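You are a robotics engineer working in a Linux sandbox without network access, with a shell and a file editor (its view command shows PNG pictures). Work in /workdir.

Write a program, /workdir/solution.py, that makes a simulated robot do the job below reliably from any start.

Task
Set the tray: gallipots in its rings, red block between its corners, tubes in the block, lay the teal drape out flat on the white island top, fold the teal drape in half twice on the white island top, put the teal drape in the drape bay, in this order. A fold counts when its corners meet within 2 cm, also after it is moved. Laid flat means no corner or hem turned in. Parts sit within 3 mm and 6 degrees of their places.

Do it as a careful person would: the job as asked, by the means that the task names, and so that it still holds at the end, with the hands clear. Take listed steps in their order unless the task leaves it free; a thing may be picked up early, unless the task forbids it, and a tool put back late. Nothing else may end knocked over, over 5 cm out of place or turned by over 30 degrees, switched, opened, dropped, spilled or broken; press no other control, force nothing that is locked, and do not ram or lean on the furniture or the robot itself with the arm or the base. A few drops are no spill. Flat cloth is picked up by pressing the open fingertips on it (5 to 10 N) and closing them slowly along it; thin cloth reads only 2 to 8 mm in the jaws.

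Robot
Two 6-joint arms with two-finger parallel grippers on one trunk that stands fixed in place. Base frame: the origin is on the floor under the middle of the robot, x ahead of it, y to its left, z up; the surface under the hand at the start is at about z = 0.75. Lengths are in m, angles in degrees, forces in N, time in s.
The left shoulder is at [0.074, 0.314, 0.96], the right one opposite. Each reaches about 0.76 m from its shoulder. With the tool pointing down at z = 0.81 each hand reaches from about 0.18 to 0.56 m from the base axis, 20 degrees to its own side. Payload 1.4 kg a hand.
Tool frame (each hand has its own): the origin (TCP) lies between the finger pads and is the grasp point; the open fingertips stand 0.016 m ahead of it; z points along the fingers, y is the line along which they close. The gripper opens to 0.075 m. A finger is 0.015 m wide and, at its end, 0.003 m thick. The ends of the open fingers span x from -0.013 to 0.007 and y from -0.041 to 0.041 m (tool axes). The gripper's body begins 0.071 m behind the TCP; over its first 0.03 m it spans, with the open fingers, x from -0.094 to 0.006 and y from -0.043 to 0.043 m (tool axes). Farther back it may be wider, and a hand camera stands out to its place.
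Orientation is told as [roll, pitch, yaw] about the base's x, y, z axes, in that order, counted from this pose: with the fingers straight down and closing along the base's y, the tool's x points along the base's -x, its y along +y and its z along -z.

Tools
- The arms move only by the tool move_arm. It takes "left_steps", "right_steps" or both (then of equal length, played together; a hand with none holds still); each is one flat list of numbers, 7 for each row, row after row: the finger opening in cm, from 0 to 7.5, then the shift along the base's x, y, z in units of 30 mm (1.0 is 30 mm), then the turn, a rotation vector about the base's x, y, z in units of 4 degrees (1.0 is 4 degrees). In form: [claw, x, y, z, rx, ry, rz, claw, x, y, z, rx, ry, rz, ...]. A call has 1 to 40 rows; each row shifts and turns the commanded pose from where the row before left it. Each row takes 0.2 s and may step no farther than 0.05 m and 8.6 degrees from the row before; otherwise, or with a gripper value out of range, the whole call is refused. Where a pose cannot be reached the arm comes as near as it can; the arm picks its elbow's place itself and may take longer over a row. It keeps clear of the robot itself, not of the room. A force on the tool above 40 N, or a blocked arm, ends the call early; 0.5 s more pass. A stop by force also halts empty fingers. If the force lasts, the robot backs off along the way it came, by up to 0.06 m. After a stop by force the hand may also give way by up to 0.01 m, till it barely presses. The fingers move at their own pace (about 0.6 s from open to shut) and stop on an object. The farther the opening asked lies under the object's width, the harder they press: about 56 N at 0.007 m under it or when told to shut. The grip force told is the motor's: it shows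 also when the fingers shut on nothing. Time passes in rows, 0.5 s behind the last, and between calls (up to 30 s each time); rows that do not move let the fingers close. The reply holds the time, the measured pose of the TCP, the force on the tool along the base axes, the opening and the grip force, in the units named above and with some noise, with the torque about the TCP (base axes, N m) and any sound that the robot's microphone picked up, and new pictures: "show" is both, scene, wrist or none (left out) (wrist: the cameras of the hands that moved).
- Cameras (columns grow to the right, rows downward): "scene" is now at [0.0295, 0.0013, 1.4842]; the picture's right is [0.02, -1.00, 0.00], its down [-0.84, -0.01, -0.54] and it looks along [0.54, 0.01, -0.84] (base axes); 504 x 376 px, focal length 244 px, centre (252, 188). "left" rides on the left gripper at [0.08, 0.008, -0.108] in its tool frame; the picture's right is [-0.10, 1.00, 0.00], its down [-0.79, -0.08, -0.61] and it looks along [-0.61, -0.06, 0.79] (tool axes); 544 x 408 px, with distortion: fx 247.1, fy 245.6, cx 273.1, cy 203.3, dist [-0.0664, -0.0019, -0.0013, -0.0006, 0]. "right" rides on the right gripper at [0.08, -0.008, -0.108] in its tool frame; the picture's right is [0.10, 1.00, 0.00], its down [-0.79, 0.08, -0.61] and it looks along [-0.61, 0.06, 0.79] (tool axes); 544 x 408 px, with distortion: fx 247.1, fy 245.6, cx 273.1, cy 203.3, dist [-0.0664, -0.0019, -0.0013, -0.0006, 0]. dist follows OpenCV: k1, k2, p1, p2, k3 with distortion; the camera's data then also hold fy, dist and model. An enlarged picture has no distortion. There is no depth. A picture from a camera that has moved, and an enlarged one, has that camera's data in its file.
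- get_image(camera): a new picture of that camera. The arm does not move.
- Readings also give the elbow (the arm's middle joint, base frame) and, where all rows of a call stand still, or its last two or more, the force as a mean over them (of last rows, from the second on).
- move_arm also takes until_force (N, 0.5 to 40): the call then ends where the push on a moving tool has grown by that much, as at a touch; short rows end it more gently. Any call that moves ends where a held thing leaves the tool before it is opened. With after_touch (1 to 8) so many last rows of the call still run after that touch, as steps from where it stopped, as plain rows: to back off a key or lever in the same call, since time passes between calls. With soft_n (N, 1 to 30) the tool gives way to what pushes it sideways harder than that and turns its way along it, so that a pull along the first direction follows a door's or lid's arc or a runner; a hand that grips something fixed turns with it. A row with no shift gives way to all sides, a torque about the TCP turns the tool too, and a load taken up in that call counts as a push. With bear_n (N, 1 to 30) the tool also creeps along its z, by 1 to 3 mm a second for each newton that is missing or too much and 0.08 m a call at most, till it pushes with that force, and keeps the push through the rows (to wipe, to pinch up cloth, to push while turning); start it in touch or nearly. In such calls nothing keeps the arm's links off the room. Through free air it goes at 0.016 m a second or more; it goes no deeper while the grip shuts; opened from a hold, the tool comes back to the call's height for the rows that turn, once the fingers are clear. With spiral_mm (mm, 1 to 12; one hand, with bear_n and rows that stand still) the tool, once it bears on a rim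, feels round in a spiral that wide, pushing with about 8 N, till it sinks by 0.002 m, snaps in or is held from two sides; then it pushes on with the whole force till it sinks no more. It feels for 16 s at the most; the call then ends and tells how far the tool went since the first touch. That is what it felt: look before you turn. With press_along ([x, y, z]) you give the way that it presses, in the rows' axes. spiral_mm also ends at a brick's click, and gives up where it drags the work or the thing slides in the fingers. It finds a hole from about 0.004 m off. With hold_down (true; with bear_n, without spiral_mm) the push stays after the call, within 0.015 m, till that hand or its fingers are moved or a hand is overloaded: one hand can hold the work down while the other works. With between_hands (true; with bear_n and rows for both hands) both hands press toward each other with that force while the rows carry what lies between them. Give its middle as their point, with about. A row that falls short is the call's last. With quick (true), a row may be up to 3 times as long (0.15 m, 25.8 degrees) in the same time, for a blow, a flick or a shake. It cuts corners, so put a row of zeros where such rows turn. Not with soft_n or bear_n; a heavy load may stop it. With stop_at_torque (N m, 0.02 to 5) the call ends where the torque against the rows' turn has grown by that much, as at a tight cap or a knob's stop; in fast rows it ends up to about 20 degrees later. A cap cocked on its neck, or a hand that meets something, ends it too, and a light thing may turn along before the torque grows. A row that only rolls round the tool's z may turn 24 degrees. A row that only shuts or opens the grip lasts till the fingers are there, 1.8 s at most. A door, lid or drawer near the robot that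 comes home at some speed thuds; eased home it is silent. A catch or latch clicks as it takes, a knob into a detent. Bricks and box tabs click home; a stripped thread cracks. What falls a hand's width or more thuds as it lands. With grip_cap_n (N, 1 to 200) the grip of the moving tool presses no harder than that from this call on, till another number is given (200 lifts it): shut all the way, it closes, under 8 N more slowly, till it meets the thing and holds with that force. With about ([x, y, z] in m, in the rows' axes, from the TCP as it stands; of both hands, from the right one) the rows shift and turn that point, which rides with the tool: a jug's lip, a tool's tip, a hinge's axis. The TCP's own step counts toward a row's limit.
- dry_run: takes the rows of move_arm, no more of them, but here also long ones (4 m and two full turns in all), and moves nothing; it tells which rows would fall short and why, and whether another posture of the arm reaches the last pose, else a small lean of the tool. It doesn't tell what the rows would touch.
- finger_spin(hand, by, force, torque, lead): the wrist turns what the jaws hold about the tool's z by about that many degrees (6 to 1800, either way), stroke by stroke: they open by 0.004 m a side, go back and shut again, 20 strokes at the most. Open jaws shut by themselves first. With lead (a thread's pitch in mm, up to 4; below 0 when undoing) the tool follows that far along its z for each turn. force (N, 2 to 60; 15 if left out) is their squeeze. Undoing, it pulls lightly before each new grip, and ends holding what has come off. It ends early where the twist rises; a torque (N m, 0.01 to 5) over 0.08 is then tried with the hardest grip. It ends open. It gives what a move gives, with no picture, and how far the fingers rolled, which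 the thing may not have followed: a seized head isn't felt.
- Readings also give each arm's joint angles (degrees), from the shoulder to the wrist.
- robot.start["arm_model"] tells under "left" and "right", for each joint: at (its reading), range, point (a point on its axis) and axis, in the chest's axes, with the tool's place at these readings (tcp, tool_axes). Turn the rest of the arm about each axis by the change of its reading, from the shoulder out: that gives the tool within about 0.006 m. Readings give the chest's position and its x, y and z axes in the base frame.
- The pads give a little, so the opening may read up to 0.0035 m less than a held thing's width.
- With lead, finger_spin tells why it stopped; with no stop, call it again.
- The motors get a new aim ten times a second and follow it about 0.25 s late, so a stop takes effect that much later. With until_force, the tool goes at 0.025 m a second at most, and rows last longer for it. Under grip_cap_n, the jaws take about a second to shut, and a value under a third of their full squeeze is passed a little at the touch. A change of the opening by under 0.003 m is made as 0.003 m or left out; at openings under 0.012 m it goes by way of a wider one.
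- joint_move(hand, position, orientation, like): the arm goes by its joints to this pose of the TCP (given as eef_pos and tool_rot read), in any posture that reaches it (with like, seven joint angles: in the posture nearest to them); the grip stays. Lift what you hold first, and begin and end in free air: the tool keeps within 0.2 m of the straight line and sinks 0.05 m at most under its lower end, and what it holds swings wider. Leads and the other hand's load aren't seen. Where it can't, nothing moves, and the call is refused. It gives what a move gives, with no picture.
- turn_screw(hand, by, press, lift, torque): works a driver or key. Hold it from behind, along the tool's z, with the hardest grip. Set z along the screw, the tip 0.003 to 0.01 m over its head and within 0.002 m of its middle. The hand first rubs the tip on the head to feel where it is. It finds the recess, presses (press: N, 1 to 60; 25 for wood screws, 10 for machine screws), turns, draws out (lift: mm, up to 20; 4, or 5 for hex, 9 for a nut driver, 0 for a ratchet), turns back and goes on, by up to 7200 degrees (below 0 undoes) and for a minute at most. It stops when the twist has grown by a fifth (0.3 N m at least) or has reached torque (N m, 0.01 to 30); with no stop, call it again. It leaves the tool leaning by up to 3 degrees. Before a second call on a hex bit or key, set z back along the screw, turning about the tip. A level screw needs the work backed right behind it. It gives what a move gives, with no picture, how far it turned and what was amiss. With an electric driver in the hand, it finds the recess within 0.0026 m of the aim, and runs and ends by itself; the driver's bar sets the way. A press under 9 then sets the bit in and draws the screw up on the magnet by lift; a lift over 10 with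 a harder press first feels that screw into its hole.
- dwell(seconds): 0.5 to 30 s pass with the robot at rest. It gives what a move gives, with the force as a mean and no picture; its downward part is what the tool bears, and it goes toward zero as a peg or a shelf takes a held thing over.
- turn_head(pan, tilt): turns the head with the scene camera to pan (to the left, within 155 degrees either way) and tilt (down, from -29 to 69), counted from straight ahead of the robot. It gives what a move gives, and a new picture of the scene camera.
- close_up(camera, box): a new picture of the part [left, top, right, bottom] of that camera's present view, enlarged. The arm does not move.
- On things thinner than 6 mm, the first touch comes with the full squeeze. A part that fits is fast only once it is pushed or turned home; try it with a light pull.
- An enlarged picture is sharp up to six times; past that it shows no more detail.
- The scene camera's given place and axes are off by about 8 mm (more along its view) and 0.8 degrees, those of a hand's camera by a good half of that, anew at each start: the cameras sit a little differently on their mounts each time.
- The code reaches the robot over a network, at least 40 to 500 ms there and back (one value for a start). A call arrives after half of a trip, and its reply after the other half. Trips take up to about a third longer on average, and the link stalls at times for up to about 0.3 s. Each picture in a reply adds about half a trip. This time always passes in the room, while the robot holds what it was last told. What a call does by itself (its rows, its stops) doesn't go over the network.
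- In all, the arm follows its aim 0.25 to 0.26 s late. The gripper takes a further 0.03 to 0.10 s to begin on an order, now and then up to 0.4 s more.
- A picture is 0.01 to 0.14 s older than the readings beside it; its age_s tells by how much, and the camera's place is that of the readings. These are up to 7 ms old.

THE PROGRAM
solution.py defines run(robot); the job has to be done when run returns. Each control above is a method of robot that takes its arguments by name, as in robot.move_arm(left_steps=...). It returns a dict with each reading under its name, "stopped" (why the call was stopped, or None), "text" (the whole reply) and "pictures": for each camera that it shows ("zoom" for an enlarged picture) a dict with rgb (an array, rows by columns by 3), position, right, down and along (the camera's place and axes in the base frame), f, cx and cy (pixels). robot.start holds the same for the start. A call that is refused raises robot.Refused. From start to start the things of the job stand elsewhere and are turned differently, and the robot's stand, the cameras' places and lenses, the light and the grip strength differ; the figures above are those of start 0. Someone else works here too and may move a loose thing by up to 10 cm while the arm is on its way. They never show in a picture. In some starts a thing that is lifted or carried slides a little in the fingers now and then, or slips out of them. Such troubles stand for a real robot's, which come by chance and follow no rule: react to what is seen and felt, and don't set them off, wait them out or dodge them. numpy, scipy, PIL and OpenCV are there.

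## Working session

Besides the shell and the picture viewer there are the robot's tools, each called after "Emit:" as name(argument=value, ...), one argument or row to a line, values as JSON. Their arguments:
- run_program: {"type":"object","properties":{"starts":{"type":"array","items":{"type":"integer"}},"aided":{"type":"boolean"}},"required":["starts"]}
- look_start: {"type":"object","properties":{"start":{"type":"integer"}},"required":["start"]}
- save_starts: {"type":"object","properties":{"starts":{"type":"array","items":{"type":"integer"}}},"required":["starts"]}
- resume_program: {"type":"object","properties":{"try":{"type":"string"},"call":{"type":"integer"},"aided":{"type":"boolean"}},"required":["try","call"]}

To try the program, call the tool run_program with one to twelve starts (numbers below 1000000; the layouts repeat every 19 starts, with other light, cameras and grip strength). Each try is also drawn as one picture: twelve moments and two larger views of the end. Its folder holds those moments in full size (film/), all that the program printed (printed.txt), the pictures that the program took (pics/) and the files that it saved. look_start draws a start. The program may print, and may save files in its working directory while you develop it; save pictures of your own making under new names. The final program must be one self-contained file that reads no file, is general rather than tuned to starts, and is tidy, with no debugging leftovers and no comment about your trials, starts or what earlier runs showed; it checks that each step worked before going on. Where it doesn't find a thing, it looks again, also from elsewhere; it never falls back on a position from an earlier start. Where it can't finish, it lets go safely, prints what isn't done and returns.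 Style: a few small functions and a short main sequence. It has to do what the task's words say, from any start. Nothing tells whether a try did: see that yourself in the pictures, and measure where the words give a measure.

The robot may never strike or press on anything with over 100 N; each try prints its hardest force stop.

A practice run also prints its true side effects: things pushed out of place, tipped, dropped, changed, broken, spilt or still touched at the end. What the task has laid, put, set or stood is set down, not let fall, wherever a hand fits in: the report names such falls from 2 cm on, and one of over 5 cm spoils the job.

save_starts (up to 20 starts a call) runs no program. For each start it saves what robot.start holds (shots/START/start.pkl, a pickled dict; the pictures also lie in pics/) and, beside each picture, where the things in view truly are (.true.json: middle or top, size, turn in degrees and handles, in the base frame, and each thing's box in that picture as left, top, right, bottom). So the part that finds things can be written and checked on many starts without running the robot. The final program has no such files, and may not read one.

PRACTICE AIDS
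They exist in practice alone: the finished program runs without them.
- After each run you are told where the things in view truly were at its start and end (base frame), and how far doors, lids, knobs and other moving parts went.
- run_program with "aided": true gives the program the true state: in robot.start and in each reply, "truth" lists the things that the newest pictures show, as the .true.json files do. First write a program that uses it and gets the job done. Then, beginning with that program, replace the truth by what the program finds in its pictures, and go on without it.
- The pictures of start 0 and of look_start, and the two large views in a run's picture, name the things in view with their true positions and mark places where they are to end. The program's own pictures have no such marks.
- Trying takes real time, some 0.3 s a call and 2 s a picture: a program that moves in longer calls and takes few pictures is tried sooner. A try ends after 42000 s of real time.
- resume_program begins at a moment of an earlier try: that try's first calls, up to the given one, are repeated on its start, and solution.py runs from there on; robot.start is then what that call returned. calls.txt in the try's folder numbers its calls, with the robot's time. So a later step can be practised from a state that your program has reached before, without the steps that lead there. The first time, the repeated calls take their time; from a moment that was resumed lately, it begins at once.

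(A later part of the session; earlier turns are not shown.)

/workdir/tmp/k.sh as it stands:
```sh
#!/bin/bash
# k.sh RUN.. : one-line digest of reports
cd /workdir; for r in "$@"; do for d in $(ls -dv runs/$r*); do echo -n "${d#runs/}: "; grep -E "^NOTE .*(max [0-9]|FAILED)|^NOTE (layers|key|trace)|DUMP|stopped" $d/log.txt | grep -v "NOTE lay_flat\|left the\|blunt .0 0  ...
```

```bash
cd /workdir && head -c 29000 dev/p5_drape.py
```

```text
# ---------------------------------------------------------------- holding the drape by a hem

FINGER_END = 0.016
EMPTY = 0.0008                 # shut jaws that read less hold no cloth
TWO_LAYERS = (0.00205, 0.0036)  # what they read on two flat layers
BITE, BESIDE = 0.0365, 0.008   # a hem is taken with one finger so far inside it and one so far beside it
LEANS, ROLLS = np.arange(-36, 73, 6), np.arange(-42, 91, 6)
LOW_TILTS = [(lean, roll) for lean in range(0, 37, 6) for roll in (54, 48, 42)]


class Hold:
    """A hand's place on a hem, so far along it from a corner; `inward` points across the hem into the cloth."""

    def __init__(self, arm, corner, along, reach, inward, yaw=-90, lean=0):
        self.arm, self.corner, self.along, self.reach, self.inward = arm, corner, along, reach, inward
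        self.yaw, self.lean, self.roll = yaw, lean, 0

    @property
    def tip(self):
        return placed(self.arm.pose, [0, 0, FINGER_END])

    def pose(self, tip, lean, roll):
        """The tool's pose, leaning along the hem and rolled inwards about it, with the fingertips there."""
        upright = hand_pose(tip, heading(self.inward) + self.yaw, lean)
        axes = turn(np.cross(self.inward, UP) * np.radians(roll)) @ upright[:3, :3]
        return frame(tip - axes @ [0, 0, FINGER_END], axes)

    def place(self, corner):
        """Where the fingertips belong when the corner lies there."""
        return level(corner + (self.along + self.inward) * self.reach, TOP)

    def sight(self, view, doubt):
        """Finds the corner, and the hand's place on the hem, in a picture; tells whether both show."""
        points = teal_outline(view)
        corner = sight_corner(points, self.corner, self.along, self.inward, doubt) if self.reach else self.corner
        hem = None if corner is None else sight_hem(points, corner + self.along * self.reach, self.inward)
        if hem is not None:
            self.corner, self.hem = corner, level(hem, TOP)
        return hem is not None

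    def ease(self, tips, roll, other, rolls=ROLLS, force=0):
        """The lean and roll nearest to the wanted ones that reach these places at ease beside the other arm."""
        best = (np.inf, None)
        for cost, *tilt in sorted((1.5 * abs(a - self.lean) + abs(b - roll), a, b) for a in LEANS for b in rolls):
            if cost >= best[0]:
                break
            for tip in tips:
                cost += self.arm.strain(self.pose(tip, *tilt), other, force) / len(tips) if cost < best[0] else 0
            best = min(best, (cost, tilt), key=lambda option: option[0])
        if best[1] is None:
            raise Failed(f"the drape is out of the {self.arm.side} arm's reach")
        return best[1]


def look_at_hem(rig, hold, tilt):
    """Brings the hand over its place on the hem, and returns a picture that shows the corner."""
    arm = hold.arm
    for back, doubt in ((0.07, 0.04), (0.15, 0.12), (0.07, 0.04), (0.11, 0.04), (0.15, 0.04)):
        tip = level(hold.corner + hold.along * hold.reach + hold.inward * 0.01, TOP)
        away = unit(UP * 0.4 - hold.pose(tip, *hold.ease([tip], tilt, NO_BALLS))[:3, 2])
        over = tip + away * back
        rig.travel({arm: hold.pose(over, *hold.ease([tip + UP * 0.01, over], tilt, rig.hull_beside(arm)))})
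        view = rig.look(arm)
        if hold.sight(view, doubt) and doubt < 0.05:
            return view
    raise Slipped("the drape's hem was not where it had been seen")


def scoop(rig, hold):
    """Presses one fingertip on the cloth, and sweeps the hem up against it with the other."""
    arm, force = hold.arm, 10
    for bite in BITE + np.array([0, 0.003, 0.006, 0.009]):
        arm.opening = opening = bite + BESIDE
        widths = np.r_[np.arange(opening, 0.0115, -0.005), 0]
        tilts = np.degrees(0.0006 / np.maximum(widths, 0.02))
        view, aim = look_at_hem(rig, hold, tilts[0]), bite + 0.0015
        for excess in np.arange(0.002, 0.009, 0.001):
            tip = hold.hem + hold.inward * (aim - opening / 2)
            lean, _ = hold.ease([tip, tip + hold.inward * opening / 2], tilts[0], rig.hull_beside(arm), tilts[:1], force)
            lower = rig.press(arm, hold.pose(tip, lean, tilts[0]), force)
            view.refresh()
            hold.sight(view, 0.04)
            off = (hold.tip - hold.hem) @ hold.inward + opening / 2 - bite
            log('NOTE press', arm.side, round(lower, 4), 'lean', lean, 'off', round(off, 4), 'J3', round(np.degrees(arm.angles[2])))
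            if abs(lower) < 0.004 and -0.0015 < off < excess:
                break
            aim -= np.clip(off / 2, -0.002, 0.002) * (abs(lower) < 0.004)
        inner = level(hold.tip + hold.inward * opening / 2, TOP)
        poses = [hold.pose(inner - hold.inward * max(width, 0.003) / 2, lean, tilt) for width, tilt in zip(widths, tilts)]
        if rig.play({arm: arm.aims(poses[1:], -force * UP)}, {arm: widths[1:]}):
            rig.grip([arm], 0)
        poses = [shifted(pose, UP * 0.012) for pose in poses]
        rig.move({arm: poses[-1:]}, speed=0.05, learn=False)
        hold.taken = (inner - hold.hem) @ hold.inward
        log('NOTE scoop', arm.side, arm.width, 'taken', round(hold.taken, 4), 'reach', round((inner - hold.corner) @ hold.along, 4))
        if arm.width > EMPTY:
            hold.reach, hold.start, hold.lean = (inner - hold.corner) @ hold.along, inner, lean
            return
        rig.play({arm: arm.aims(poses[::-1], np.zeros(3))}, {arm: widths[::-1]})
        rig.move({arm: [shifted(poses[0], UP * 0.04)]})
    raise Failed("the drape's hem could not be picked up")


def gather(rig, hold, slant):
    """Sets a fingertip on the table on either side of a corner, and shuts them on all its layers."""
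    arm, force = hold.arm, 9
    for hold.reach in hold.reach + np.array([0, 0.003, 0.006]):
        arm.opening, hold.lean = min(OPEN, 3 * hold.reach + 0.022), 6
        view, hold.lean = look_at_hem(rig, hold, 0), slant
        for _ in range(4):
            lean, _ = hold.ease([hold.place(hold.corner)], 0, rig.hull_beside(arm), [0], force)
            lower = rig.press(arm, hold.pose(hold.place(hold.corner), lean, 0), force)
            view.refresh()
            hold.sight(view, 0.04)
            if max(abs(lower), apart(hold.tip, hold.place(hold.corner))) < 0.004:
                break
        pose, hold.start = hold.pose(level(hold.tip, TOP), lean, 0), level(hold.tip, TOP)
        widths = np.r_[np.arange(arm.opening - 0.008, 0.0115, -0.008), 0]
        if rig.play({arm: arm.aims([pose] * len(widths), -force * UP)}, {arm: widths}):
            rig.grip([arm], 0)
        log('NOTE key gather', arm.side[0], arm.width, 'lean', lean, ((hold.tip - hold.corner) @ np.c_[hold.inward, hold.along] * 1000).round())
        taken = (hold.tip - hold.corner) @ (hold.inward + hold.along) / 2
        rig.move({arm: [shifted(pose, UP * 0.012)]}, speed=0.05, learn=False)
        if arm.width > EMPTY:
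            hold.reach, hold.taken, hold.lean = taken, taken, lean
            return
        rig.grip([arm], OPEN)
        rig.move({arm: [shifted(pose, UP * 0.05)]})
    raise Failed("the drape's corner could not be picked up")


def lower_finger(hold, tilt, along, inward, up, opening=OPEN):
    """The pose of the rolled hand that has its lower fingertip so far along, inwards and up from the corner."""
    across = hold.inward * np.cos(np.radians(tilt[1])) + UP * np.sin(np.radians(tilt[1]))
    tip = level(hold.corner, TOP + up) + hold.along * along + hold.inward * inward
    return hold.pose(tip + across * (opening / 2 + 0.003), *tilt)


def easiest_tilt(rig, hold, steps):
    """The least strain with which the lower finger takes these steps, and the lean and roll for it."""
    other = rig.hull_beside(hold.arm) - [0, 0, 0, 0.005]
    return min((max(hold.arm.strain(lower_finger(hold, tilt, *step), other) for step in steps)
                + 0.1 * abs(tilt[0] - 24) - tilt[1], tilt) for tilt in LOW_TILTS)


def face_corner(rig, hold, last_step):
    """Sets the lower finger on the top in front of the corner, and finds the corner from there."""
    arm, points, beside = hold.arm, survey_drape(rig), (0.01, -0.028)
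    arm.opening, hold.corner = OPEN, points[(points @ (hold.along + hold.inward)).argmin()]
    _, tilt = easiest_tilt(rig, hold, [(*beside, 0), last_step])
    log('PEEK', _N[0]); log('NOTE trace', arm.side[0], tilt, mm(hold.corner[:2]))
    rig.travel({arm: lower_finger(hold, tilt, *beside, 0.05)})
    rig.feel_top(arm, lower_finger(hold, tilt, *beside, 0), 4)
    seen = sight_corner(teal_outline(rig.look(arm)), hold.corner, hold.along, hold.inward, 0.05)
    hold.corner = hold.corner if seen is None else seen


def slip_under(rig, hold, holder, depth, space):
    """Slips the lower finger under the hem beside the hand that holds it up; tells whether cloth covers it now."""
    arm, (far, aside) = hold.arm, (holder.tip - hold.corner) @ np.c_[hold.along, hold.inward]
    ways = []
    for along in far - space - np.array([0, 0.006, 0.015, 0.025, 0.035]):
        hem = (aside - holder.taken) * along / far
        steps = [(along, hem - 0.028, 0.015), (along, hem - 0.01, 0.006), (along, hem + depth + 0.004, 0.006)]
        strain, tilt = easiest_tilt(rig, hold, steps)
        ways.append((strain - 1500 * along, tilt, steps))
    _, tilt, steps = min(ways)
    hold.lean, hold.roll = tilt
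    log('NOTE trace in', mm([far, aside, far - steps[0][0]]), tilt)
    if rig.move({arm: [shifted(arm.pose, UP * 0.015), *(lower_finger(hold, tilt, *step) for step in steps)]}, 0.08, learn=False):
        return False
    view = rig.look(arm)
    log('PEEKE', _N[0])
    finger = [[(0, np.copysign(y, -arm.pose[2, 1]), 0.008) for y in np.linspace(0.035, 0.045, 11)]]
    return view.sample(teal_mask(view).astype(np.float32), placed(arm.pose, finger)).min() > 0.5


def raised(hold, height):
    """Where a hand holds its corner up so that the hem slopes down to the other corner."""
    return hold.start + hold.along * height ** 2 / 0.2 + UP * height


def run_to_corner(rig, hold, steps):
    """Runs the lower finger along under the hem, and shuts the jaws on the corner; tells whether they hold two layers."""
    arm, (_, tilt) = hold.arm, easiest_tilt(rig, hold, [steps[0], steps[-1]])
    halfway = lower_finger(hold, np.mean([tilt, (hold.lean, hold.roll)], 0), 0.06, steps[0][1] + 0.006, 0.001)
    poses, (hold.lean, hold.roll) = [lower_finger(hold, tilt, *step) for step in steps], tilt
    if rig.move({arm: [halfway, poses[0]]}, speed=0.05, push=-1.5 * UP):
        return False
    log(TRUTH and log('PEEKC', rig.look(arm).n) or None)
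    if rig.play({arm: arm.aims(poses, np.zeros(3))}, {arm: [step[3] for step in steps]}):
        rig.grip([arm], 0)
    log('NOTE key traced', arm.side[0], arm.width); peek(rig, arm); pairs(rig, 't')
    return TWO_LAYERS[0] < arm.width < TWO_LAYERS[1]


def take_corner(rig, hold, holder, lift, space):
    """Takes a corner by its faces, while the other hand holds the hem up so high and so far from where the finger enters."""
    for height, depth in ((lift, 0.028), (lift + 0.008, 0.032)):
        steps = [(0.02, depth, 0.007 * (1 - width / OPEN), width) for width in (*np.arange(OPEN, 0.012, -0.01), 0)]
        carry(rig, {holder: [raised(holder, height)]}, speed=0.08)
        face_corner(rig, hold, steps[-1])
        if slip_under(rig, hold, holder, depth, space) and run_to_corner(rig, hold, steps):
            hold.reach, hold.taken, hold.start = 0.023, 0.014, level(hold.tip, TOP)
            return
        log('NOTE key missed')
        hold.arm.opening = max(hold.arm.opening, 0.02)
        carry(rig, {hold: hold.tip + np.array([[0, 0.005], [0.045, 0.01], [0.045, 0.07]]) @ [-hold.inward, UP]}, speed=0.06)
        rest(rig, [hold.arm])
    raise Slipped("the drape's corner could not be taken between the fingers")


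def carry(rig, ways, tilts=None, speed=0.12, push=(0, 0, 0)):
    """Takes the fingertips of each hold through its points, all in step; tilts holds yaw, lean and roll for each."""
    last, paths = {hold: hold.tip for hold in ways}, {hold.arm: [] for hold in ways}
    hulls = {arm: arm.hull(arm.angles + arm.offsets) for arm in rig.arms}
    for index, ends in enumerate(zip(*ways.values())):
        count = int(max(np.linalg.norm(end - last[hold]) for hold, end in zip(ways, ends)) / (0.6 * speed)) + 1
        for hold, tilt in zip(ways, np.broadcast_to(tilts[index], (2, 3)) if tilts else []):
            hold.yaw, hold.lean, hold.roll = tilt
        for tips in np.linspace(list(last.values()), ends, count + 1)[1:]:
            for hold, tip in zip(ways, tips):
                arm, other = hold.arm, hulls[rig.other(hold.arm)]
                pose = hold.pose(tip, *hold.ease([tip], hold.roll, other))
                paths[arm].append(pose)
                hulls[arm] = arm.hull(arm.solve(pose)[0] + arm.offsets)
        last = dict(zip(ways, ends))
    if rig.move(paths, speed=speed, push=push) or any(hold.arm.opening == 0 and hold.arm.width < EMPTY for hold in ways):
        raise Slipped("the drape slipped out of the fingers")


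def let_go(rig, ends, opening=0.06, stroke=()):
    """Opens the fingers at these places just over the top, so that the hem unrolls, and withdraws by way of a stroke."""
    rig.settle({hold.arm: shifted(hold.arm.pose, end - hold.tip) for hold, end in ends.items()}, 0.0015, 2)
    log(note_release(rig, ends))
    arms = [hold.arm for hold in ends]
    rig.grip(arms, opening, round(opening / 0.02))
    way = np.array([*stroke, (0.03, 0.09)] if stroke else [(0, 0.06), (0, 0.11)])
    carry(rig, {hold: level(hold.tip, TOP) + way @ [hold.inward, UP] for hold in ends}, speed=0.06 if stroke else 0.12)
    rest(rig, arms)


def rest(rig, arms):
    for arm in arms[::-1]:
        rig.travel({arm: rest_pose(arm)})


# ---------------------------------------------------------------- sliding the drape under the fingertips

def touch_cloth(rig, arm, point, force, lean=0, opening=0.012, yaw=None):
    """Presses the fingertips on the cloth, and returns the hand's place."""
    tip = level(point, CLOTH)
    hold = Hold(arm, tip, toward(90), 0, toward(0), arm.bearing(tip) if yaw is None else yaw, lean)
    pose = hold.pose(tip, *hold.ease([tip, tip + UP * 0.04], 0, rig.hull_beside(arm), [0], force))
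    arm.opening = opening
    rig.travel({arm: shifted(pose, UP * 0.04)})
    rig.feel_top(arm, pose, force)
    return hold


def lift_fingers(rig, holds):
    carry(rig, {hold: hold.tip + np.outer([0.012, 0.045], UP) for hold in holds}, speed=0.08)


def slide_cloth(rig, arm, point, shift):
    """Presses the fingertips on the cloth and slides it along."""
    hold = touch_cloth(rig, arm, point, 5)
    end, way = hold.tip + shift, unit(shift)
    for lead in (0, 1, 1):
        short = (end - hold.tip) @ way
        if short > 0.002:
            carry(rig, {hold: [end + way * short * lead]}, speed=0.04, push=5 * (0.5 * way - UP))
    lift_fingers(rig, [hold])


# ---------------------------------------------------------------- spreading, folding and stowing the drape

def within_reach(rig):
    """The ends of the drape's near hem, after they have been pushed clear of the robot."""
    for _ in range(3):
        left, right = near_hem(survey_drape(rig))
        across = unit(left - right)
        ends = [(rig.left, left, -across), (rig.right, right, across)]
        close = [(arm, end, along) for arm, end, along in ends if end[0] < 0.258]
        for arm, end, along in close:
            slide_cloth(rig, arm, end + np.cross(across, UP) * 0.05 + along * 0.05, toward(0) * (0.28 - end[0]))
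            rest(rig, [arm])
        if not close:
            return left, right
    raise Failed("the drape's hem lies too near the robot")


def spread(rig, tray):
    """Lifts the drape by its near hem till it hangs free, swings it out and lays it down towards the robot."""
    left, right = within_reach(rig)
    across = unit(left - right)
    inward = np.cross(across, UP)
    holds = [Hold(rig.left, left, -across, 0.015, inward), Hold(rig.right, right, across, 0.015, inward)]
    for hold in holds:
        scoop(rig, hold)
    high = DRAPE[0] - holds[0].taken + V('clear', 0.045)
    carry(rig, {hold: [hold.start + inward * 0.1 + UP * 0.17, hold.start + inward * 0.12 + UP * high] for hold in holds},
          [(-90, 0, 20), (-90, 0, 60)])
    rim = placed(tray, TRAY_RIM).min(0)
    corner = level([max(0.262, rim[0] - 0.017), rim[1] - 0.037], TOP)
    span, run = DRAPE[1] + 0.006 - holds[0].reach - holds[1].reach, 0.625 - corner[0]
    for hold in holds:
        hold.inward, hold.lean = toward(0), 0
    ends = {hold: corner + [hold.taken, -holds[0].reach - aside, 0] for hold, aside in zip(holds, (0, span))}
    carry(rig, {hold: [end + [run - 0.135, 0, high]] for hold, end in ends.items()}, [(-90, 0, 75)])
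    rig.call("dwell", seconds=1.5)
    log(hang(rig))
    path = np.array([[run, 0, high], [run, 0, high - V('drop', 0.026)], [run, 0, high - 0.07], [run - 0.025, 0, run - 0.025],
                     [0.2, 0, 0.225], [0.04, 0, 0.07]])
    carry(rig, {hold: end + path for hold, end in ends.items()}, [(-90, 0, roll) for roll in (75, 75, 75, 70, 45, 36)], speed=0.23)
    ends = {hold: end + [0.006, 0, 0.028] for hold, end in ends.items()}
    carry(rig, {hold: [end] for hold, end in ends.items()}, speed=0.08)
    let_go(rig, ends)


def draw_out(rig, other, end, beside, length):
    """Draws the corner at the end of a side outwards if a ridge keeps that side short of its length."""
    way, short = unit(end - other), length - np.linalg.norm(end - other)
    if short > 0.012:
        log('NOTE key draw', mm(short))
        slide_cloth(rig, rig.right, end - way * 0.06 + unit(beside - end) * 0.045, way * min(short - 0.004, 0.05))
        rest(rig, [rig.right])


def lay_flat(rig, tray):
    for _ in range(4):
        spread(rig, tray)
        for order in (1, -1, None):
            points = survey_drape(rig)
            log('PEEK', _N[0]); corners()
            if has_size(points, DRAPE, 0.015):
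                log('NOTE key blunt', np.array(blunt_corners(points)).astype(int))
                if not any(blunt_corners(points)):
                    return
                break
            if order:
                log('NOTE key smooth', order)
                for side in ([0, 3, 2], [1, 2, 3]):
                    draw_out(rig, *four_corners(points)[::order][side], DRAPE[0])
    raise Failed("the drape would not lie flat")


def near_holds(rig, reach, yaw=-90):
    left, right, far_right, far_left = four_corners(survey_drape(rig))
    way = unit(far_left + far_right - left - right)
    across = np.cross(way, UP)
    return [Hold(*place, reach, way, yaw) for place in zip(rig.arms, (left, right), (across, -across))]


def landing_places(free, leads):
    """Where the fingertips let go for the held corners to fall on the free ones."""
    return {hold: level(corner, TOP) + hold.along * (hold.reach + slack) - hold.inward * (hold.taken + lead)
            for (hold, corner), (slack, lead) in zip(free.items(), leads)}


def sight_free(view, hold, free, views, doubt=0.06):
    """Looks for the free corner on which this hold is to land; one that has not been seen yet is taken to move with it."""
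    corner = sight_corner(teal_outline(view), free[hold], hold.along, -hold.inward, doubt)
    log(note_free(hold, corner, free))
    if corner is not None:
        views[hold], shift = view, corner - free[hold]
        for other in set(free) - set(views) | {hold}:
            free[other] = free[other] + shift


def fold(rig, holds, length, far, tilts, leads, height):
    """Lifts the held corners till the far ones are drawn within reach, and turns them over; returns where to let go."""
    way, near = holds[0].inward, np.mean([hold.corner[0] for hold in holds])
    taken = np.mean([hold.taken for hold in holds])
    ahead, half, high = 0.25 - near - taken, length / 2 - 0.018 - taken, length + 0.325 - taken - far
    rise = np.outer([0, ahead, ahead, ahead + 0.03], way) + np.outer([0.06, half, high, half], UP)
    carry(rig, {hold: hold.start + hold.along * 0.003 + rise for hold in holds}, tilts[:4])
    free, views = {hold: hold.corner + way * (far - near) for hold in holds}, {}

    def close_in(stages, tilts=None, speed=0.08):
        carry(rig, {hold: end + np.array(stages) @ [-way, UP] for hold, end in landing_places(free, leads).items()}, tilts, speed)
    for stage in (None, (0.5, 0.7), (0.27, 0.5)):
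        if stage:
            close_in([half * np.array(stage)], speed=0.1)
        for hold in holds[::-1]:
            sight_free(rig.look(hold.arm), hold, free, views)
    if V('feel', length < 0.4):
        close_in([(0.03, height + 0.015), (0.02, height)], tilts[4:])
        for hold in holds:
            pose = hold.arm.pose
            log('NOTE key felt', hold.arm.side[0], mm(hold.tip[2] - TOP)); before = hold.arm.offsets
            rig.feel_top(hold.arm, shifted(pose, UP * (TOP + 0.006 - hold.tip[2])), 4)
            rig.move({hold.arm: [pose]}, speed=0.05, learn=False)
            log('NOTE key felt', mm((hold.arm.pose - hold.arm.true_tool(hold.arm.angles, hold.arm.told, before))[:3, 3]))
            if hold in views:
                views[hold].refresh()
                sight_free(views[hold], hold, free, views)
            log(None); was = free[hold]
            sight_free(rig.look(hold.arm), hold, free, views, 0.016)
            log('NOTE key again', mm((free[hold] - was)[:2])); log('PEEKF', _N[0])
        close_in([(0, height)])
    else:
        close_in([(0.02, height + 0.02), (0, height)], tilts[4:])
    log(FREE.__setitem__(0, free))
    return {hold: end + UP * height for hold, end in landing_places(free, leads).items()}


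def check_size(rig, sides, fault):
    if not has_size(survey_drape(rig), sides, V('play', 0.025)):
        raise Failed(fault)


def flip_hem(rig, spot, way, clear):
    """Pins the cloth with one fingertip, and opens the other one along it to push a turned hem over."""
    arm, force, widths = rig.left if spot[1] > -0.08 else rig.right, 7, np.linspace(0.015, OPEN, 13)
    hold, tilts = Hold(arm, spot, np.cross(way, UP), 0, way), np.degrees(clear / widths)
    lean, _ = hold.ease([spot, spot + way * 0.06], tilts[-1], rig.hull_beside(arm), tilts[-1:], force)
    poses = [hold.pose(level(spot, CLOTH) + way * width / 2, lean, tilt) for width, tilt in zip(widths, tilts)]
    arm.opening = widths[0]
    rig.travel({arm: shifted(poses[0], UP * 0.04)})
    rig.feel_top(arm, poses[0], force)
    rig.play({arm: arm.aims(poses[1:], -force * UP)}, {arm: widths[1:]})
    log(TRUTH and log('PEEKL', rig.look(arm).n) or None)
    carry(rig, {hold: level(hold.tip, CLOTH) + np.array([[0, 0.007], [0.02, 0.009], [0.02, 0.05]]) @ [way, UP]}, speed=0.05)
    rest(rig, [arm])


def unroll_hem(rig):
    """Turns the hem of the folded drape's upper half out, wherever it has stayed turned back."""
    for share, clear in ((30, 0.0015), (85, 0.0008), (50, 0.0003), (15, 0), (70, -0.0005), (30, -0.001), (None, None)):
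        view, points = picture_drape(rig)
        corners = four_corners(points)
        lip, way = turned_hem(view, corners), unit([-1, -1, 1, 1] @ corners)
        if not len(lip):
            return
        log('NOTE key lip', len(lip)); log('PEEK', _N[0]); pairs(None, 'key')
        if share:
            asides, backs = ((lip - corners[3]) @ np.c_[np.cross(way, UP), -way]).T
            aside = np.percentile(asides, share, method="nearest")
            back = np.percentile(backs[np.abs(asides - aside) < 0.02], 85) + 0.028
            flip_hem(rig, corners[3] + np.cross(way, UP) * np.clip(aside, 0.025, DRAPE[1] - 0.025) - way * back, way, clear)
    raise Failed("the drape's hem stays turned back")


def fold_once(rig, tray):
    holds = near_holds(rig, 0.015)
    for hold in holds[::-1]:
        scoop(rig, hold)
    tilts = [(-90, 0, 0)] * 4 + [[(-90, V('lean', 30), roll), (-90, 0, roll)] for roll in (-18, -30)]
    let_go(rig, fold(rig, holds, DRAPE[0], max(0.46, tray[0, 3] + 0.145), tilts, V('leads1', [(0.003, 0.009), (0.004, 0.001)]), V('height', 0.027)))
    unroll_hem(rig)
    check_size(rig, DRAPE / [2, 1], "the corners of the first fold do not meet")


def left_bound(tray):
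    """How far to the left the folded drape may swing, well clear of the tray and within both hands' reach."""
    return placed(tray, TRAY_RIM)[:, 1].min() / 3 - 0.035


def turn_strip(rig, tray):
    """Turns the folded drape to the right by a quarter, sliding it under the fingertips of both hands."""
    corners, edge = four_corners(survey_drape(rig)), left_bound(tray)
    turned = heading(max([[1, -1, -1, 1], [-1, -1, 1, 1]] @ corners, key=np.linalg.norm)) - 90
    knots = np.array([[*corners.mean(0)[:2], turned], [0.43, edge - 0.235, -30], [0.47, edge - 0.215, -60], [0.5, edge - 0.165, -96]])
    knots = knots[[True, *(knots[1:3, 2] < turned), True]]
    path = np.vstack([knots[0], *(np.linspace(a, b, 4)[1:] for a, b in zip(knots, knots[1:]))])
    lefts, rights = np.swapaxes([placed(upright(level(place, CLOTH), place[2]), [[-0.078, 0.03, 0], [0.06, -0.125, 0]])
                                 for place in path], 0, 1)
    left = touch_cloth(rig, rig.left, lefts[0], 4, 30, 0.004)
    right = touch_cloth(rig, rig.right, rights[0], 4, 12, 0.004, V('turn_yaw', 75))
    tilts = [[(left.yaw, 30, 0), (right.yaw + angle, 12, 0)] for angle in path[1:, 2] - path[0, 2]]
    carry(rig, {left: lefts[1:], right: rights[1:]}, tilts, 0.08, -4 * UP)
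    lift_fingers(rig, [left, right])
    rest(rig, rig.arms)


def make_room(rig, tray):
    """Slides the turned strip away, so that both hands fit in at its near end."""
    corners = four_corners(survey_drape(rig))
    shift = [min(0.43, tray[0, 3] + 0.11) - corners[:2, 0].min(), left_bound(tray) - 0.085 - corners[0, 1], 0]
    slide_cloth(rig, rig.right, corners.mean(0) + [V('ahead', 0.03), 0, 0], shift)
    rest(rig, [rig.right])
    draw_out(rig, *four_corners(survey_drape(rig))[:3], STRIP[1])
    check_size(rig, STRIP, "the first fold came apart as the drape was turned")


def take_end(rig):
    """Takes both corners at the near end of the strip by their faces: each hand holds the end up for the other."""
    holds = left, right = near_holds(rig, 0.012, -45)
    corners, right.yaw = [hold.corner for hold in holds], 90
    gather(rig, left, V('slant', 30))
    carry(rig, {left: [raised(left, height) for height in (0.02, 0.035, 0.048)]}, [(-55, 42, 0), (-72, 42, 0), (-90, 48, 0)], 0.1)
    take_corner(rig, right, left, V('lift', 0.055), 0.04)
    carry(rig, {left: [raised(left, 0.035), raised(left, 0.012) - left.inward * 0.008],
                right: [raised(right, 0.025), raised(right, 0.04)]},
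          [[(-70, 36, 0), (90, 36, 30)], [(-45, 30, 0), (90, 48, 6)]], 0.08)
    let_go(rig, {left: left.tip}, 0.05)
    log(pairs(rig, 'g'))
    left.yaw = -90
    take_corner(rig, left, right, 0.044, 0.048)
    for hold, corner in zip(holds, corners):
        hold.corner, hold.start = corner, hold.place(corner)
    return holds


def fold_again(rig, tray):
    make_room(rig, tray)
    tilts = [[(-90, 24, roll), (90, 24, roll)] for roll in (24, 0, 0, 0, -24, -36)]
    ends = fold(rig, take_end(rig), DRAPE[1], 0.46, tilts, V('leads2', [(0.01, 0.031), (-0.007, 0.014)]), 0.018)
    let_go(rig, ends, 0.04, [(0.02, 0.022), (0.035, 0.037)])
    check_size(rig, DRAPE[::-1] / 2, "the corners of the second fold do not meet")


def press_crease(rig):
    """Presses the open fingertips on the crease, all along it."""
    points = survey_drape(rig)
    left, right = four_corners(points)[:2]
    along, last = unit(right - left), apart(left, right) - OPEN - 0.016
    for start in (0, 0.025, 0.05, last):
        spot = left + along * (start + OPEN / 2 + 0.008)
        edge = sight_hem(points, spot, np.cross(UP, along))
        spot = (spot if edge is None else edge) + np.cross(UP, along) * 0.008
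        lift_fingers(rig, [touch_cloth(rig, rig.right, spot, 8, opening=OPEN, yaw=heading(along) + 90)])
    rest(rig, [rig.right])


def stow(rig, tray):
    """Slides the packet beside the bay, and draws it over the rim by the corner where its creases meet."""
    press_crease(rig)
    corners = four_corners(survey_drape(rig))
    log(pairs(None, 'key p', FOUR))
    slide_cloth(rig, rig.right, corners.mean(0), level(placed(tray, BAY + [-0.01, -0.2, 0]), CLOTH) - corners[0])
    rest(rig, [rig.right])
    hold = near_holds(rig, V('stow_reach', 0.014), -45)[0]
    log(pairs(None, 'key s', FOUR))
    gather(rig, hold, 42)
    log(pairs(rig, 'key h', FOUR))
    path = placed(tray, BAY + [[0.035, -0.19, 0.04], [0.07, -0.125, 0.05], [0.045, -0.02, 0.04], [0.005, 0.062, 0.03],
                               [-0.06, 0.096, 0.014]])
    carry(rig, {hold: path}, [(yaw, 24, 0) for yaw in (-58, -78, -74, -65, -54)], 0.08)
    log(pairs(rig, 'key c', FOUR))
    let_go(rig, {hold: path[-1]})
    points = placed(np.linalg.i
```

```bash
cd /workdir && tail -c +29001 dev/p5_drape.py; cat dev/p6_main.py; cat f.sh b.sh r.sh; cat dev/d0.py dev/e44.py; cat tmp/ed.py
```

```text
nv(tray), survey_drape(rig)) - BAY
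    log('NOTE key bay', mm(points.min(0)[:2]), mm(points.max(0)[:2])); pairs(None, 'key b', FOUR)
    if np.abs(points[:, :2]).max() > BAY_HALF + 0.02:
        raise Failed("the drape does not lie within its bay")


# ---------------------------------------------------------------- the job

def set_down(rig):
    holding = [arm for arm in rig.arms if arm.opening == 0 and arm.width > EMPTY]
    if holding:
        rig.move({arm: [shifted(arm.pose, UP * min(0, TOP + 0.028 - arm.point[2]))] for arm in holding}, 0.06, until_force=15)
        rig.grip(holding, min(OPEN, holding[0].width + 0.04), 2)


def clear_hands(rig):
    """Sets down whatever the hands hold, and takes them clear."""
    for step in (lambda: set_down(rig), lambda: withdraw(rig, rig.right), lambda: withdraw(rig, rig.left)):
        try:
            step()
        except (Failed, rig.robot.Refused):
            for arm in rig.arms:
                arm.aim = arm.angles


JOB = [("set the tray", set_tray), ("lay the drape out flat", lay_flat), ("fold the drape in half", fold_once),
       ("turn it for the second fold", turn_strip), ("fold it in half again", fold_again), ("put the drape in its bay", stow)]


def attempt(rig, tray, step):
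    """Takes a step, and begins it anew with clear hands if something gets away."""
    for _ in range(2):
        try:
            return step(rig, tray)
        except Slipped:
            log('NOTE key RETRY', sys.exc_info()[1])
            clear_hands(rig)
    return step(rig, tray)


def run(robot):
    rig, to_do = Rig(robot), list(JOB)
    try:
        tray = get_bearings(rig)
        while to_do:
            attempt(rig, tray, to_do[0][1])
            log(stage(rig, tray, to_do[0][1].__name__))
            del to_do[0]
    except (Failed, robot.Refused) as trouble:
        log(failed())
        clear_hands(rig)
        print(f"Stopped because {trouble}. Not done: {', '.join(name for name, _ in to_do)}.")
#!/bin/bash
# final build: parts without the development hooks
cd /workdir; python3 - <<'PY'
import re,glob
s=''.join(open(f).read() for f in sorted(glob.glob('dev/p[0-9]_*.py')))
s=re.sub(r'^ *log\(.*\n','',s,flags=re.M)
s=re.sub(r"\bV\('\w+', ((?:[^()]|\([^()]*\))*)\)",r'\1',s)
s=re.sub(r'\n{4,}','\n\n\n',s)
open('solution.py','w').write(s)
PY
python3 -m py_compile solution.py && python3 tmp/undef.py solution.py x; wc solution.py
#!/bin/bash
# development build: parts + debug hooks + experiment
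cd /workdir; cat dev/p[0-9]_*.py dev/dbg.py "$@" > solution.py; python3 -m py_compile solution.py && python3 tmp/undef.py solution.py && date
#!/bin/bash
# resume build: r.sh 065_2:fold1,065_0:46 files...
cd /workdir; python3 - "$1" <<'PY'
import sys,base64,pickle,re,glob,numpy as np
L=[]
for item in sys.argv[1].split(','):
    r,d=item.split(':'); r=r.replace('_','_start')
    if d.isdigit():
        v=pickle.load(open(f'runs/{r}/view_{int(d):03d}.pkl','rb')); casts={}
        for f in sorted(glob.glob(f'runs/{r}/view_*.pkl')):
            w=pickle.load(open(f,'rb')); casts[w['side'] or 'scene']=w['cast']
            if len(casts)==3: break
        o=v['state'][0]['obstacles']; x=o[72,:3]-o[0,:3]; x/=np.linalg.norm(x); T=np.eye(4); T[:3,:3]=np.c_[x,np.cross([0,0,1],x),[0,0,1]]; T[:3,3]=o[0,:3]-T[:3,:3]@[-0.057,0.13,0.010]
        st=dict(arms=v['state'],head=v['head'],casts=casts,n=int(d),tray=T)
    else: st=pickle.load(open(f'runs/{r}/{d}.pkl','rb'))
    st['name']=d; st['run']=r
    m=re.search(rf"^{st['n']} ([0-9.]+)",open(f'runs/{r}/calls.txt').read(),re.M); st['time']=float(m.group(1)) if m else 0
    L.append(base64.b64encode(pickle.dumps(st))); print(r,d,'call',st['n'],st['time'])
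open('tmp/state.py','w').write(f'STATE={L!r}\n')
PY
shift; ./b.sh tmp/state.py "$@"
FREE=[None]; P={}
def V(name,default): return P.get(name,default)
NAMES={GALLIPOT:'steel gallipot',BLOCK:'red tube block',TUBE:'flushing tube'}
def check(part,tray,pose):
    if not TRUTH: return
    O=level(np.array(TRUTH['transfer tray'][0]['centre'])+[-0.1277,-0.0012,0],FLOOR); c=placed(np.linalg.inv(tray)@pose,UP*part.size[2]/2)
    if part is TUBE: O=np.array(TRUTH['red tube block'][0]['centre'])-UP*0.014-CORNERS
    t=min(TRUTH[NAMES[part]],key=lambda t:np.linalg.norm(t['centre']-O-c))
    log('NOTE    true-est',((t['centre']-O-c)*1000).round(1),'tilt',t['tilt'])
def failed():
    import traceback; e=sys.exc_info()[1]; log('NOTE FAILED',repr(e),[(fr.name,fr.lineno) for fr in traceback.extract_tb(e.__traceback__)])
def guarded(f):
    def run(robot):
        try: f(robot)
        except Exception: failed()
    return run
def mm(v): return (np.asarray(v)*1000).round().astype(int).tolist()
FOUR=((0,3),(1,3),(2,3)); TWO=((0,3),(1,2))
def pairs(rig,name,ps=TWO):
    if not TRUTH: return
    c=corners(rig); log('NOTE',name,[mm(c[a]-c[b]) for a,b in ps],'max',int(1000*max(np.linalg.norm(c[a]-c[b]) for a,b in (ps if len(ps)==2 else [(i,j) for i in range(4) for j in range(i)]))))
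def note_free(hold,corner,free):
    if not TRUTH: return
    c=np.array(TRUTH['teal drape'][0]['own_corners']); true=c[np.linalg.norm(c-free[hold],axis=1).argmin()]
    log('NOTE free',hold.arm.side,None if corner is None else (mm((corner-free[hold])[:2]),mm((corner-true)[:2])))
def note_release(rig,ends):
    if TRUTH: corners(rig)
    f=FREE[0]; FREE[0]=None
    log('NOTE release',[(mm(h.tip-(f[h] if f else 0)),'took',mm([h.taken,h.reach]),'z',h.arm.pose[:3,2].round(2).tolist(),'y',h.arm.pose[:3,1].round(2).tolist()) for h in ends])
def peek(rig,arm):
    if TRUTH: log('PEEKW',rig.zoom(placed(arm.pose,[[0,0.06,0.05],[0,-0.06,0.05],[0,0,-0.03]]),arm).n)
def hang(rig):
    if TRUTH:
        c=corners(rig); m=c[:2].mean(0); log('NOTE key hang',mm(c[:2,2]-TOP),'C',mm(c[2]-level(c[1],TOP)),'D',mm(c[3]-level(c[0],TOP))); log('PEEKH',_N[0])
def stage(rig,tray,name):
    name='turned' if name=='turn_strip' else name
    ps=dict(lay_flat=((0,1),(3,2)),fold_once=TWO,turned=TWO,fold_again=FOUR,fold_strip=FOUR,stow=FOUR).get(name)
    if ps:
        if name=='stow': survey_drape(rig)
        if name!='lay_flat': log('PEEK',_N[0])
        pairs(None,name,ps)
    dump(rig,name,tray=tray)
def set_tubes(rig,tray):
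    for arm in rig.arms: arm.obstacles = np.vstack([rim_balls(tray), *(part.balls(tray @ frame(place)) for part, place in PLACES)]) + [0, 0, 0, 0.003]
def resumed(robot):
    rig,st=restore(robot); return rig,st['tray'],st['name']
def chain(rig,tray,*steps):
    for f in steps: f(rig,tray); stage(rig,tray,f.__name__)
LAYOUTS={0: [0.434, -0.245], 1: [0.413, -0.225], 2: [0.353, -0.274], 3: [0.429, -0.178], 4: [0.443, -0.259], 5: [0.461, -0.187], 6: [0.432, -0.176], 7: [0.428, -0.198], 8: [0.418, -0.247], 9: [0.462, -0.344], 10: [0.485, -0.261], 11: [0.469, -0.171], 12: [0.436, -0.18], 13: [0.36, -0.146], 14: [0.379, -0.332], 15: [0.414, -0.339], 16: [0.407, -0.274], 17: [0.376, -0.252], 18: [0.411, -0.253]}
def layout(robot):
    c=np.array([t for t in robot.start['truth'] if t['name']=='teal drape'][0]['centre'][:2])
    return min(LAYOUTS,key=lambda k:np.linalg.norm(c-LAYOUTS[k]))
main=run; run=guarded(main)
P['play']=0.04
@guarded
def run(robot):
    if layout(robot)%2: P.update(ahead=0.0)
    log('NOTE key V',len(P)); main(robot)
import re
def load(n):
    global s,path
    import glob; path=glob.glob(f'/workdir/dev/{n}*.py')[0]; s=open(path).read()
def save(): open(path,'w').write(s)
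def rep(a,b):
    global s
    assert s.count(a)==1,(s.count(a),a)
    s=s.replace(a,b); save()
def cut(name,new=''):
    global s
    m=re.search(rf'^def {name}\(.*?(?=^[^\s]|\Z)',s[:],re.S|re.M); s=s[:m.start()]+(new.strip('\n')+'\n\n\n' if new else '')+s[m.end():]; save()
```

```bash
cd /workdir && cat dev/p4_drape_sight.py; cat tmp/st.py; cat tmp/kk.sh; cat tmp/t12.py
```

```text
# ---------------------------------------------------------------- seeing the drape

CLOTH = TOP + 0.002                # height of the drape's hems
DRAPE = np.array([0.412, 0.353])    # its length and width
STRIP = np.array([0.362, 0.199])    # the same once it is folded and turned


def teal_mask(view):
    """The drape's pixels, with those that its sheen makes pale."""
    red, green, blue = colours(view)
    hue, strength = (blue < 1.12 * green) & (blue > red), (green - red - 4) / (green + red + 1)
    _, labels = cv2.connectedComponents((hue & (strength > 0.075)).astype(np.uint8))
    sure = np.bincount(labels[hue & (strength > 0.22)], minlength=labels.max() + 1)
    return (sure > np.maximum(20, 0.02 * np.bincount(labels.ravel())))[labels] & (labels > 0)


def teal_outline(view, z=CLOTH):
    """Points along the drape's outline, where it shows against something light."""
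    mask = teal_mask(view)
    if mask.sum() < 100:
        return np.zeros((0, 3))
    pixels = outline(view, mask, view.rgb[..., 0])
    lightest = cv2.dilate(colours(view)[0], np.ones((17, 17)))[tuple(np.round(pixels).astype(int).T[::-1])]
    return view.on_level(pixels[lightest > 1.3 * np.median(view.rgb[..., 0][mask]) + 15], z)


def flat_points(points):
    return np.asarray(points, np.float32)[:, :2].copy()


def picture_drape(rig):
    """An enlarged picture of the drape from the head, and the drape's outline in it."""
    for view in head_views(rig):
        patches = [view.on_level(pixels_of(blob), CLOTH) for blob in blobs(teal_mask(view), 300)]
        patch = next((patch for patch in patches if np.linalg.norm(patch.mean(0)[:2]) < 0.85), None)
        if patch is not None and view.shows(view.project(patch)).all():
            hull = cv2.convexHull(flat_points(patch))
            close = rig.zoom(np.vstack([patch + [0.03, 0.03, 0], patch - [0.03, 0.03, 0]]))
            points = teal_outline(close)
            points = points[[cv2.pointPolygonTest(hull, point, True) > -0.015 for point in flat_points(points)]]
            if len(points) > 100:
                return close, points
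    raise Failed("the drape was not found")


def survey_drape(rig):
    return picture_drape(rig)[1]


def near_hem(points):
    """The left and right ends of the widest side that faces the robot and is about straight."""
    hull = cv2.approxPolyDP(cv2.convexHull(flat_points(points)), 0.005, True)[:, 0]
    hull = np.c_[hull, np.full(len(hull), CLOTH)]
    sides = [(a, b) for a in hull for b in hull
             if a[1] > b[1] and ((a - hull) @ np.cross(unit(a - b), UP)).max() < 0.022]
    return max(sides, key=lambda side: side[0][1] - side[1][1])


def four_corners(points):
    """The corners of an outline: near left, near right, far right and far left."""
    yaw = wrapped(cv2.minAreaRect(flat_points(points))[2], 90)
    return np.array([points[(points @ toward(yaw + angle)).argmax()] for angle in (135, 225, 315, 45)])


def side_lengths(corners):
    return np.linalg.norm(corners - np.roll(corners, -1, axis=0), axis=1)


def sight_corner(points, guess, along, inward, doubt):
    """The corner of an outline, near the guess, from which its sides run these two ways; or None."""
    near = points[np.linalg.norm((points - guess)[:, :2], axis=1) < doubt + 0.015]
    if not len(near):
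        return None
    tip = corner = near[(near @ (along + inward)).argmin()]
    for way, across in ((along, inward), (inward, along)):
        run, aside = (points - tip) @ way, (points - tip) @ across
        aside = aside[(np.abs(run - 0.02) < 0.011) & (np.abs(aside + 0.4 * run) < run)]
        if len(aside) < 3:
            return None
        corner = corner + across * np.median(aside)
    return corner if apart(corner, guess) < doubt else None


def sight_hem(points, guess, inward):
    """The point of an outline that lies straight in or out from the guess; or None."""
    depth, aside = (points - guess) @ inward, (points - guess) @ np.cross(UP, inward)
    depth = depth[(np.abs(aside) < 0.025) & (np.abs(depth) < 0.03)]
    return guess + inward * np.median(depth) if len(depth) >= 6 else None


def has_size(points, sides, play):
    """Whether an outline is a rectangle with these sides, ahead and across, so that nothing is turned in or out."""
    corners = four_corners(points)
    polygon = flat_points(corners)
    astray = np.percentile([abs(cv2.pointPolygonTest(polygon, point, True)) for point in flat_points(points)], 99)
    log('NOTE size', ((side_lengths(corners) - np.tile(sides[::-1], 2)) * 1000).round(), round(astray * 1000))
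    return max(*np.abs(side_lengths(corners) - np.tile(sides[::-1], 2)), astray) < play


def blunt_corners(points):
    """Tells for each corner whether its tip is turned in."""
    corners = four_corners(points)
    return [np.ptp(points[(points - corner) @ way < 0.006] @ np.cross(UP, way)) > 0.0185
            for corner, way in zip(corners, unit(corners.mean(0) - corners))]


def turned_hem(view, corners):
    """Points where the upper half of the folded drape has an edge well short of the far side."""
    back = unit([1, 1, -1, -1] @ corners)
    grid = np.linspace(corners[3], corners[2], 300)[12:-12] + np.arange(0.025, 0.095, 0.001)[:, None, None] * back
    shade = cv2.blur(np.log(view.sample(colours(view)[1], grid) + 10), (7, 1))
    edges = np.abs(shade[3:] - shade[:-3]) > 0.1
    return grid[3:][edges & (edges.any(0).sum() > 20)]
import sys,glob,re
for d in sorted(glob.glob(f'/workdir/runs/{sys.argv[1]}*'),key=lambda s:int(s.split('start')[1])):
    T=open(d+'/log.txt').read(); o=[]
    for name,v,m in re.findall(r'NOTE (?:key )?(fold_once|turned|fold_again|fold_strip|p|s|h|c|b) (\[\[.*\]\]) max (\d+)',T):
        v=eval(v); o.append(f"{name[-4:]} "+' '.join(f'{a[0]},{a[1]}' for a in v)+f' ={m}')
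    print(d.split('start')[1],'|'.join(o),re.findall(r'key bay (.*)',T))
#!/bin/bash
/workdir/tmp/k.sh "$@" | sed -E 's/trace [rl] \([0-9 ]*\) \[[-0-9 ]*\];//g; s/obstacle [lr] [-0-9. ]*;//g; s/hang [^;]*;//g; s/;[tg] \[[^;]*//g; s/trace in ([^;]*) \([0-9 ]*\)/\1/g; s/traced //g; s/ lean [0-9]*//g; s/gather l/G/g; s/0\.00//g; s/_start/_/'
exec(open('/workdir/tmp/dev.py').read())
import re
mm=lambda v:str((np.asarray(v)*1000).round().astype(int).tolist()).replace(' ','')
for r in sys.argv[1:]:
  for d in sorted(glob.glob(f'/workdir/runs/{r}*')):
    T=open(d+'/log.txt').read(); L=T.split('\n'); run=d.split('/')[-1]
    nxt=lambda i,s:min([k for k in range(i,len(L)) if s in L[k]] or [len(L)-1])
    m=nxt(0,'DUMP turned'); g=nxt(m,'key gather')
    z=[int(l.split()[0][1:]) for l in L[m:g] if 'close_up' in l and 'scene' in l]
    if not z: continue
    o=[]
    for n in (z[0],z[-1]):
        c=four_corners(teal_outline(lv(run,n))); o.append(f"{mm(side_lengths(c)-[.206,.353,.206,.353])} yaw {heading(c[2]+c[3]-c[0]-c[1]):.0f}/{heading(c[0]-c[1])-90:.0f}/{heading(c[3]-c[2])-90:.0f} {mm(c[0,:2])}")
    fr=re.findall(r'NOTE free (.)\w+ \(?(None|\[[^\]]*\])','\n'.join(L[g:]))
    print(run.replace('start',''),re.findall(r'key V (\d)',T)[0],*o,' '.join(a+b.replace(' ','').replace('None','-') for a,b in fr))
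```

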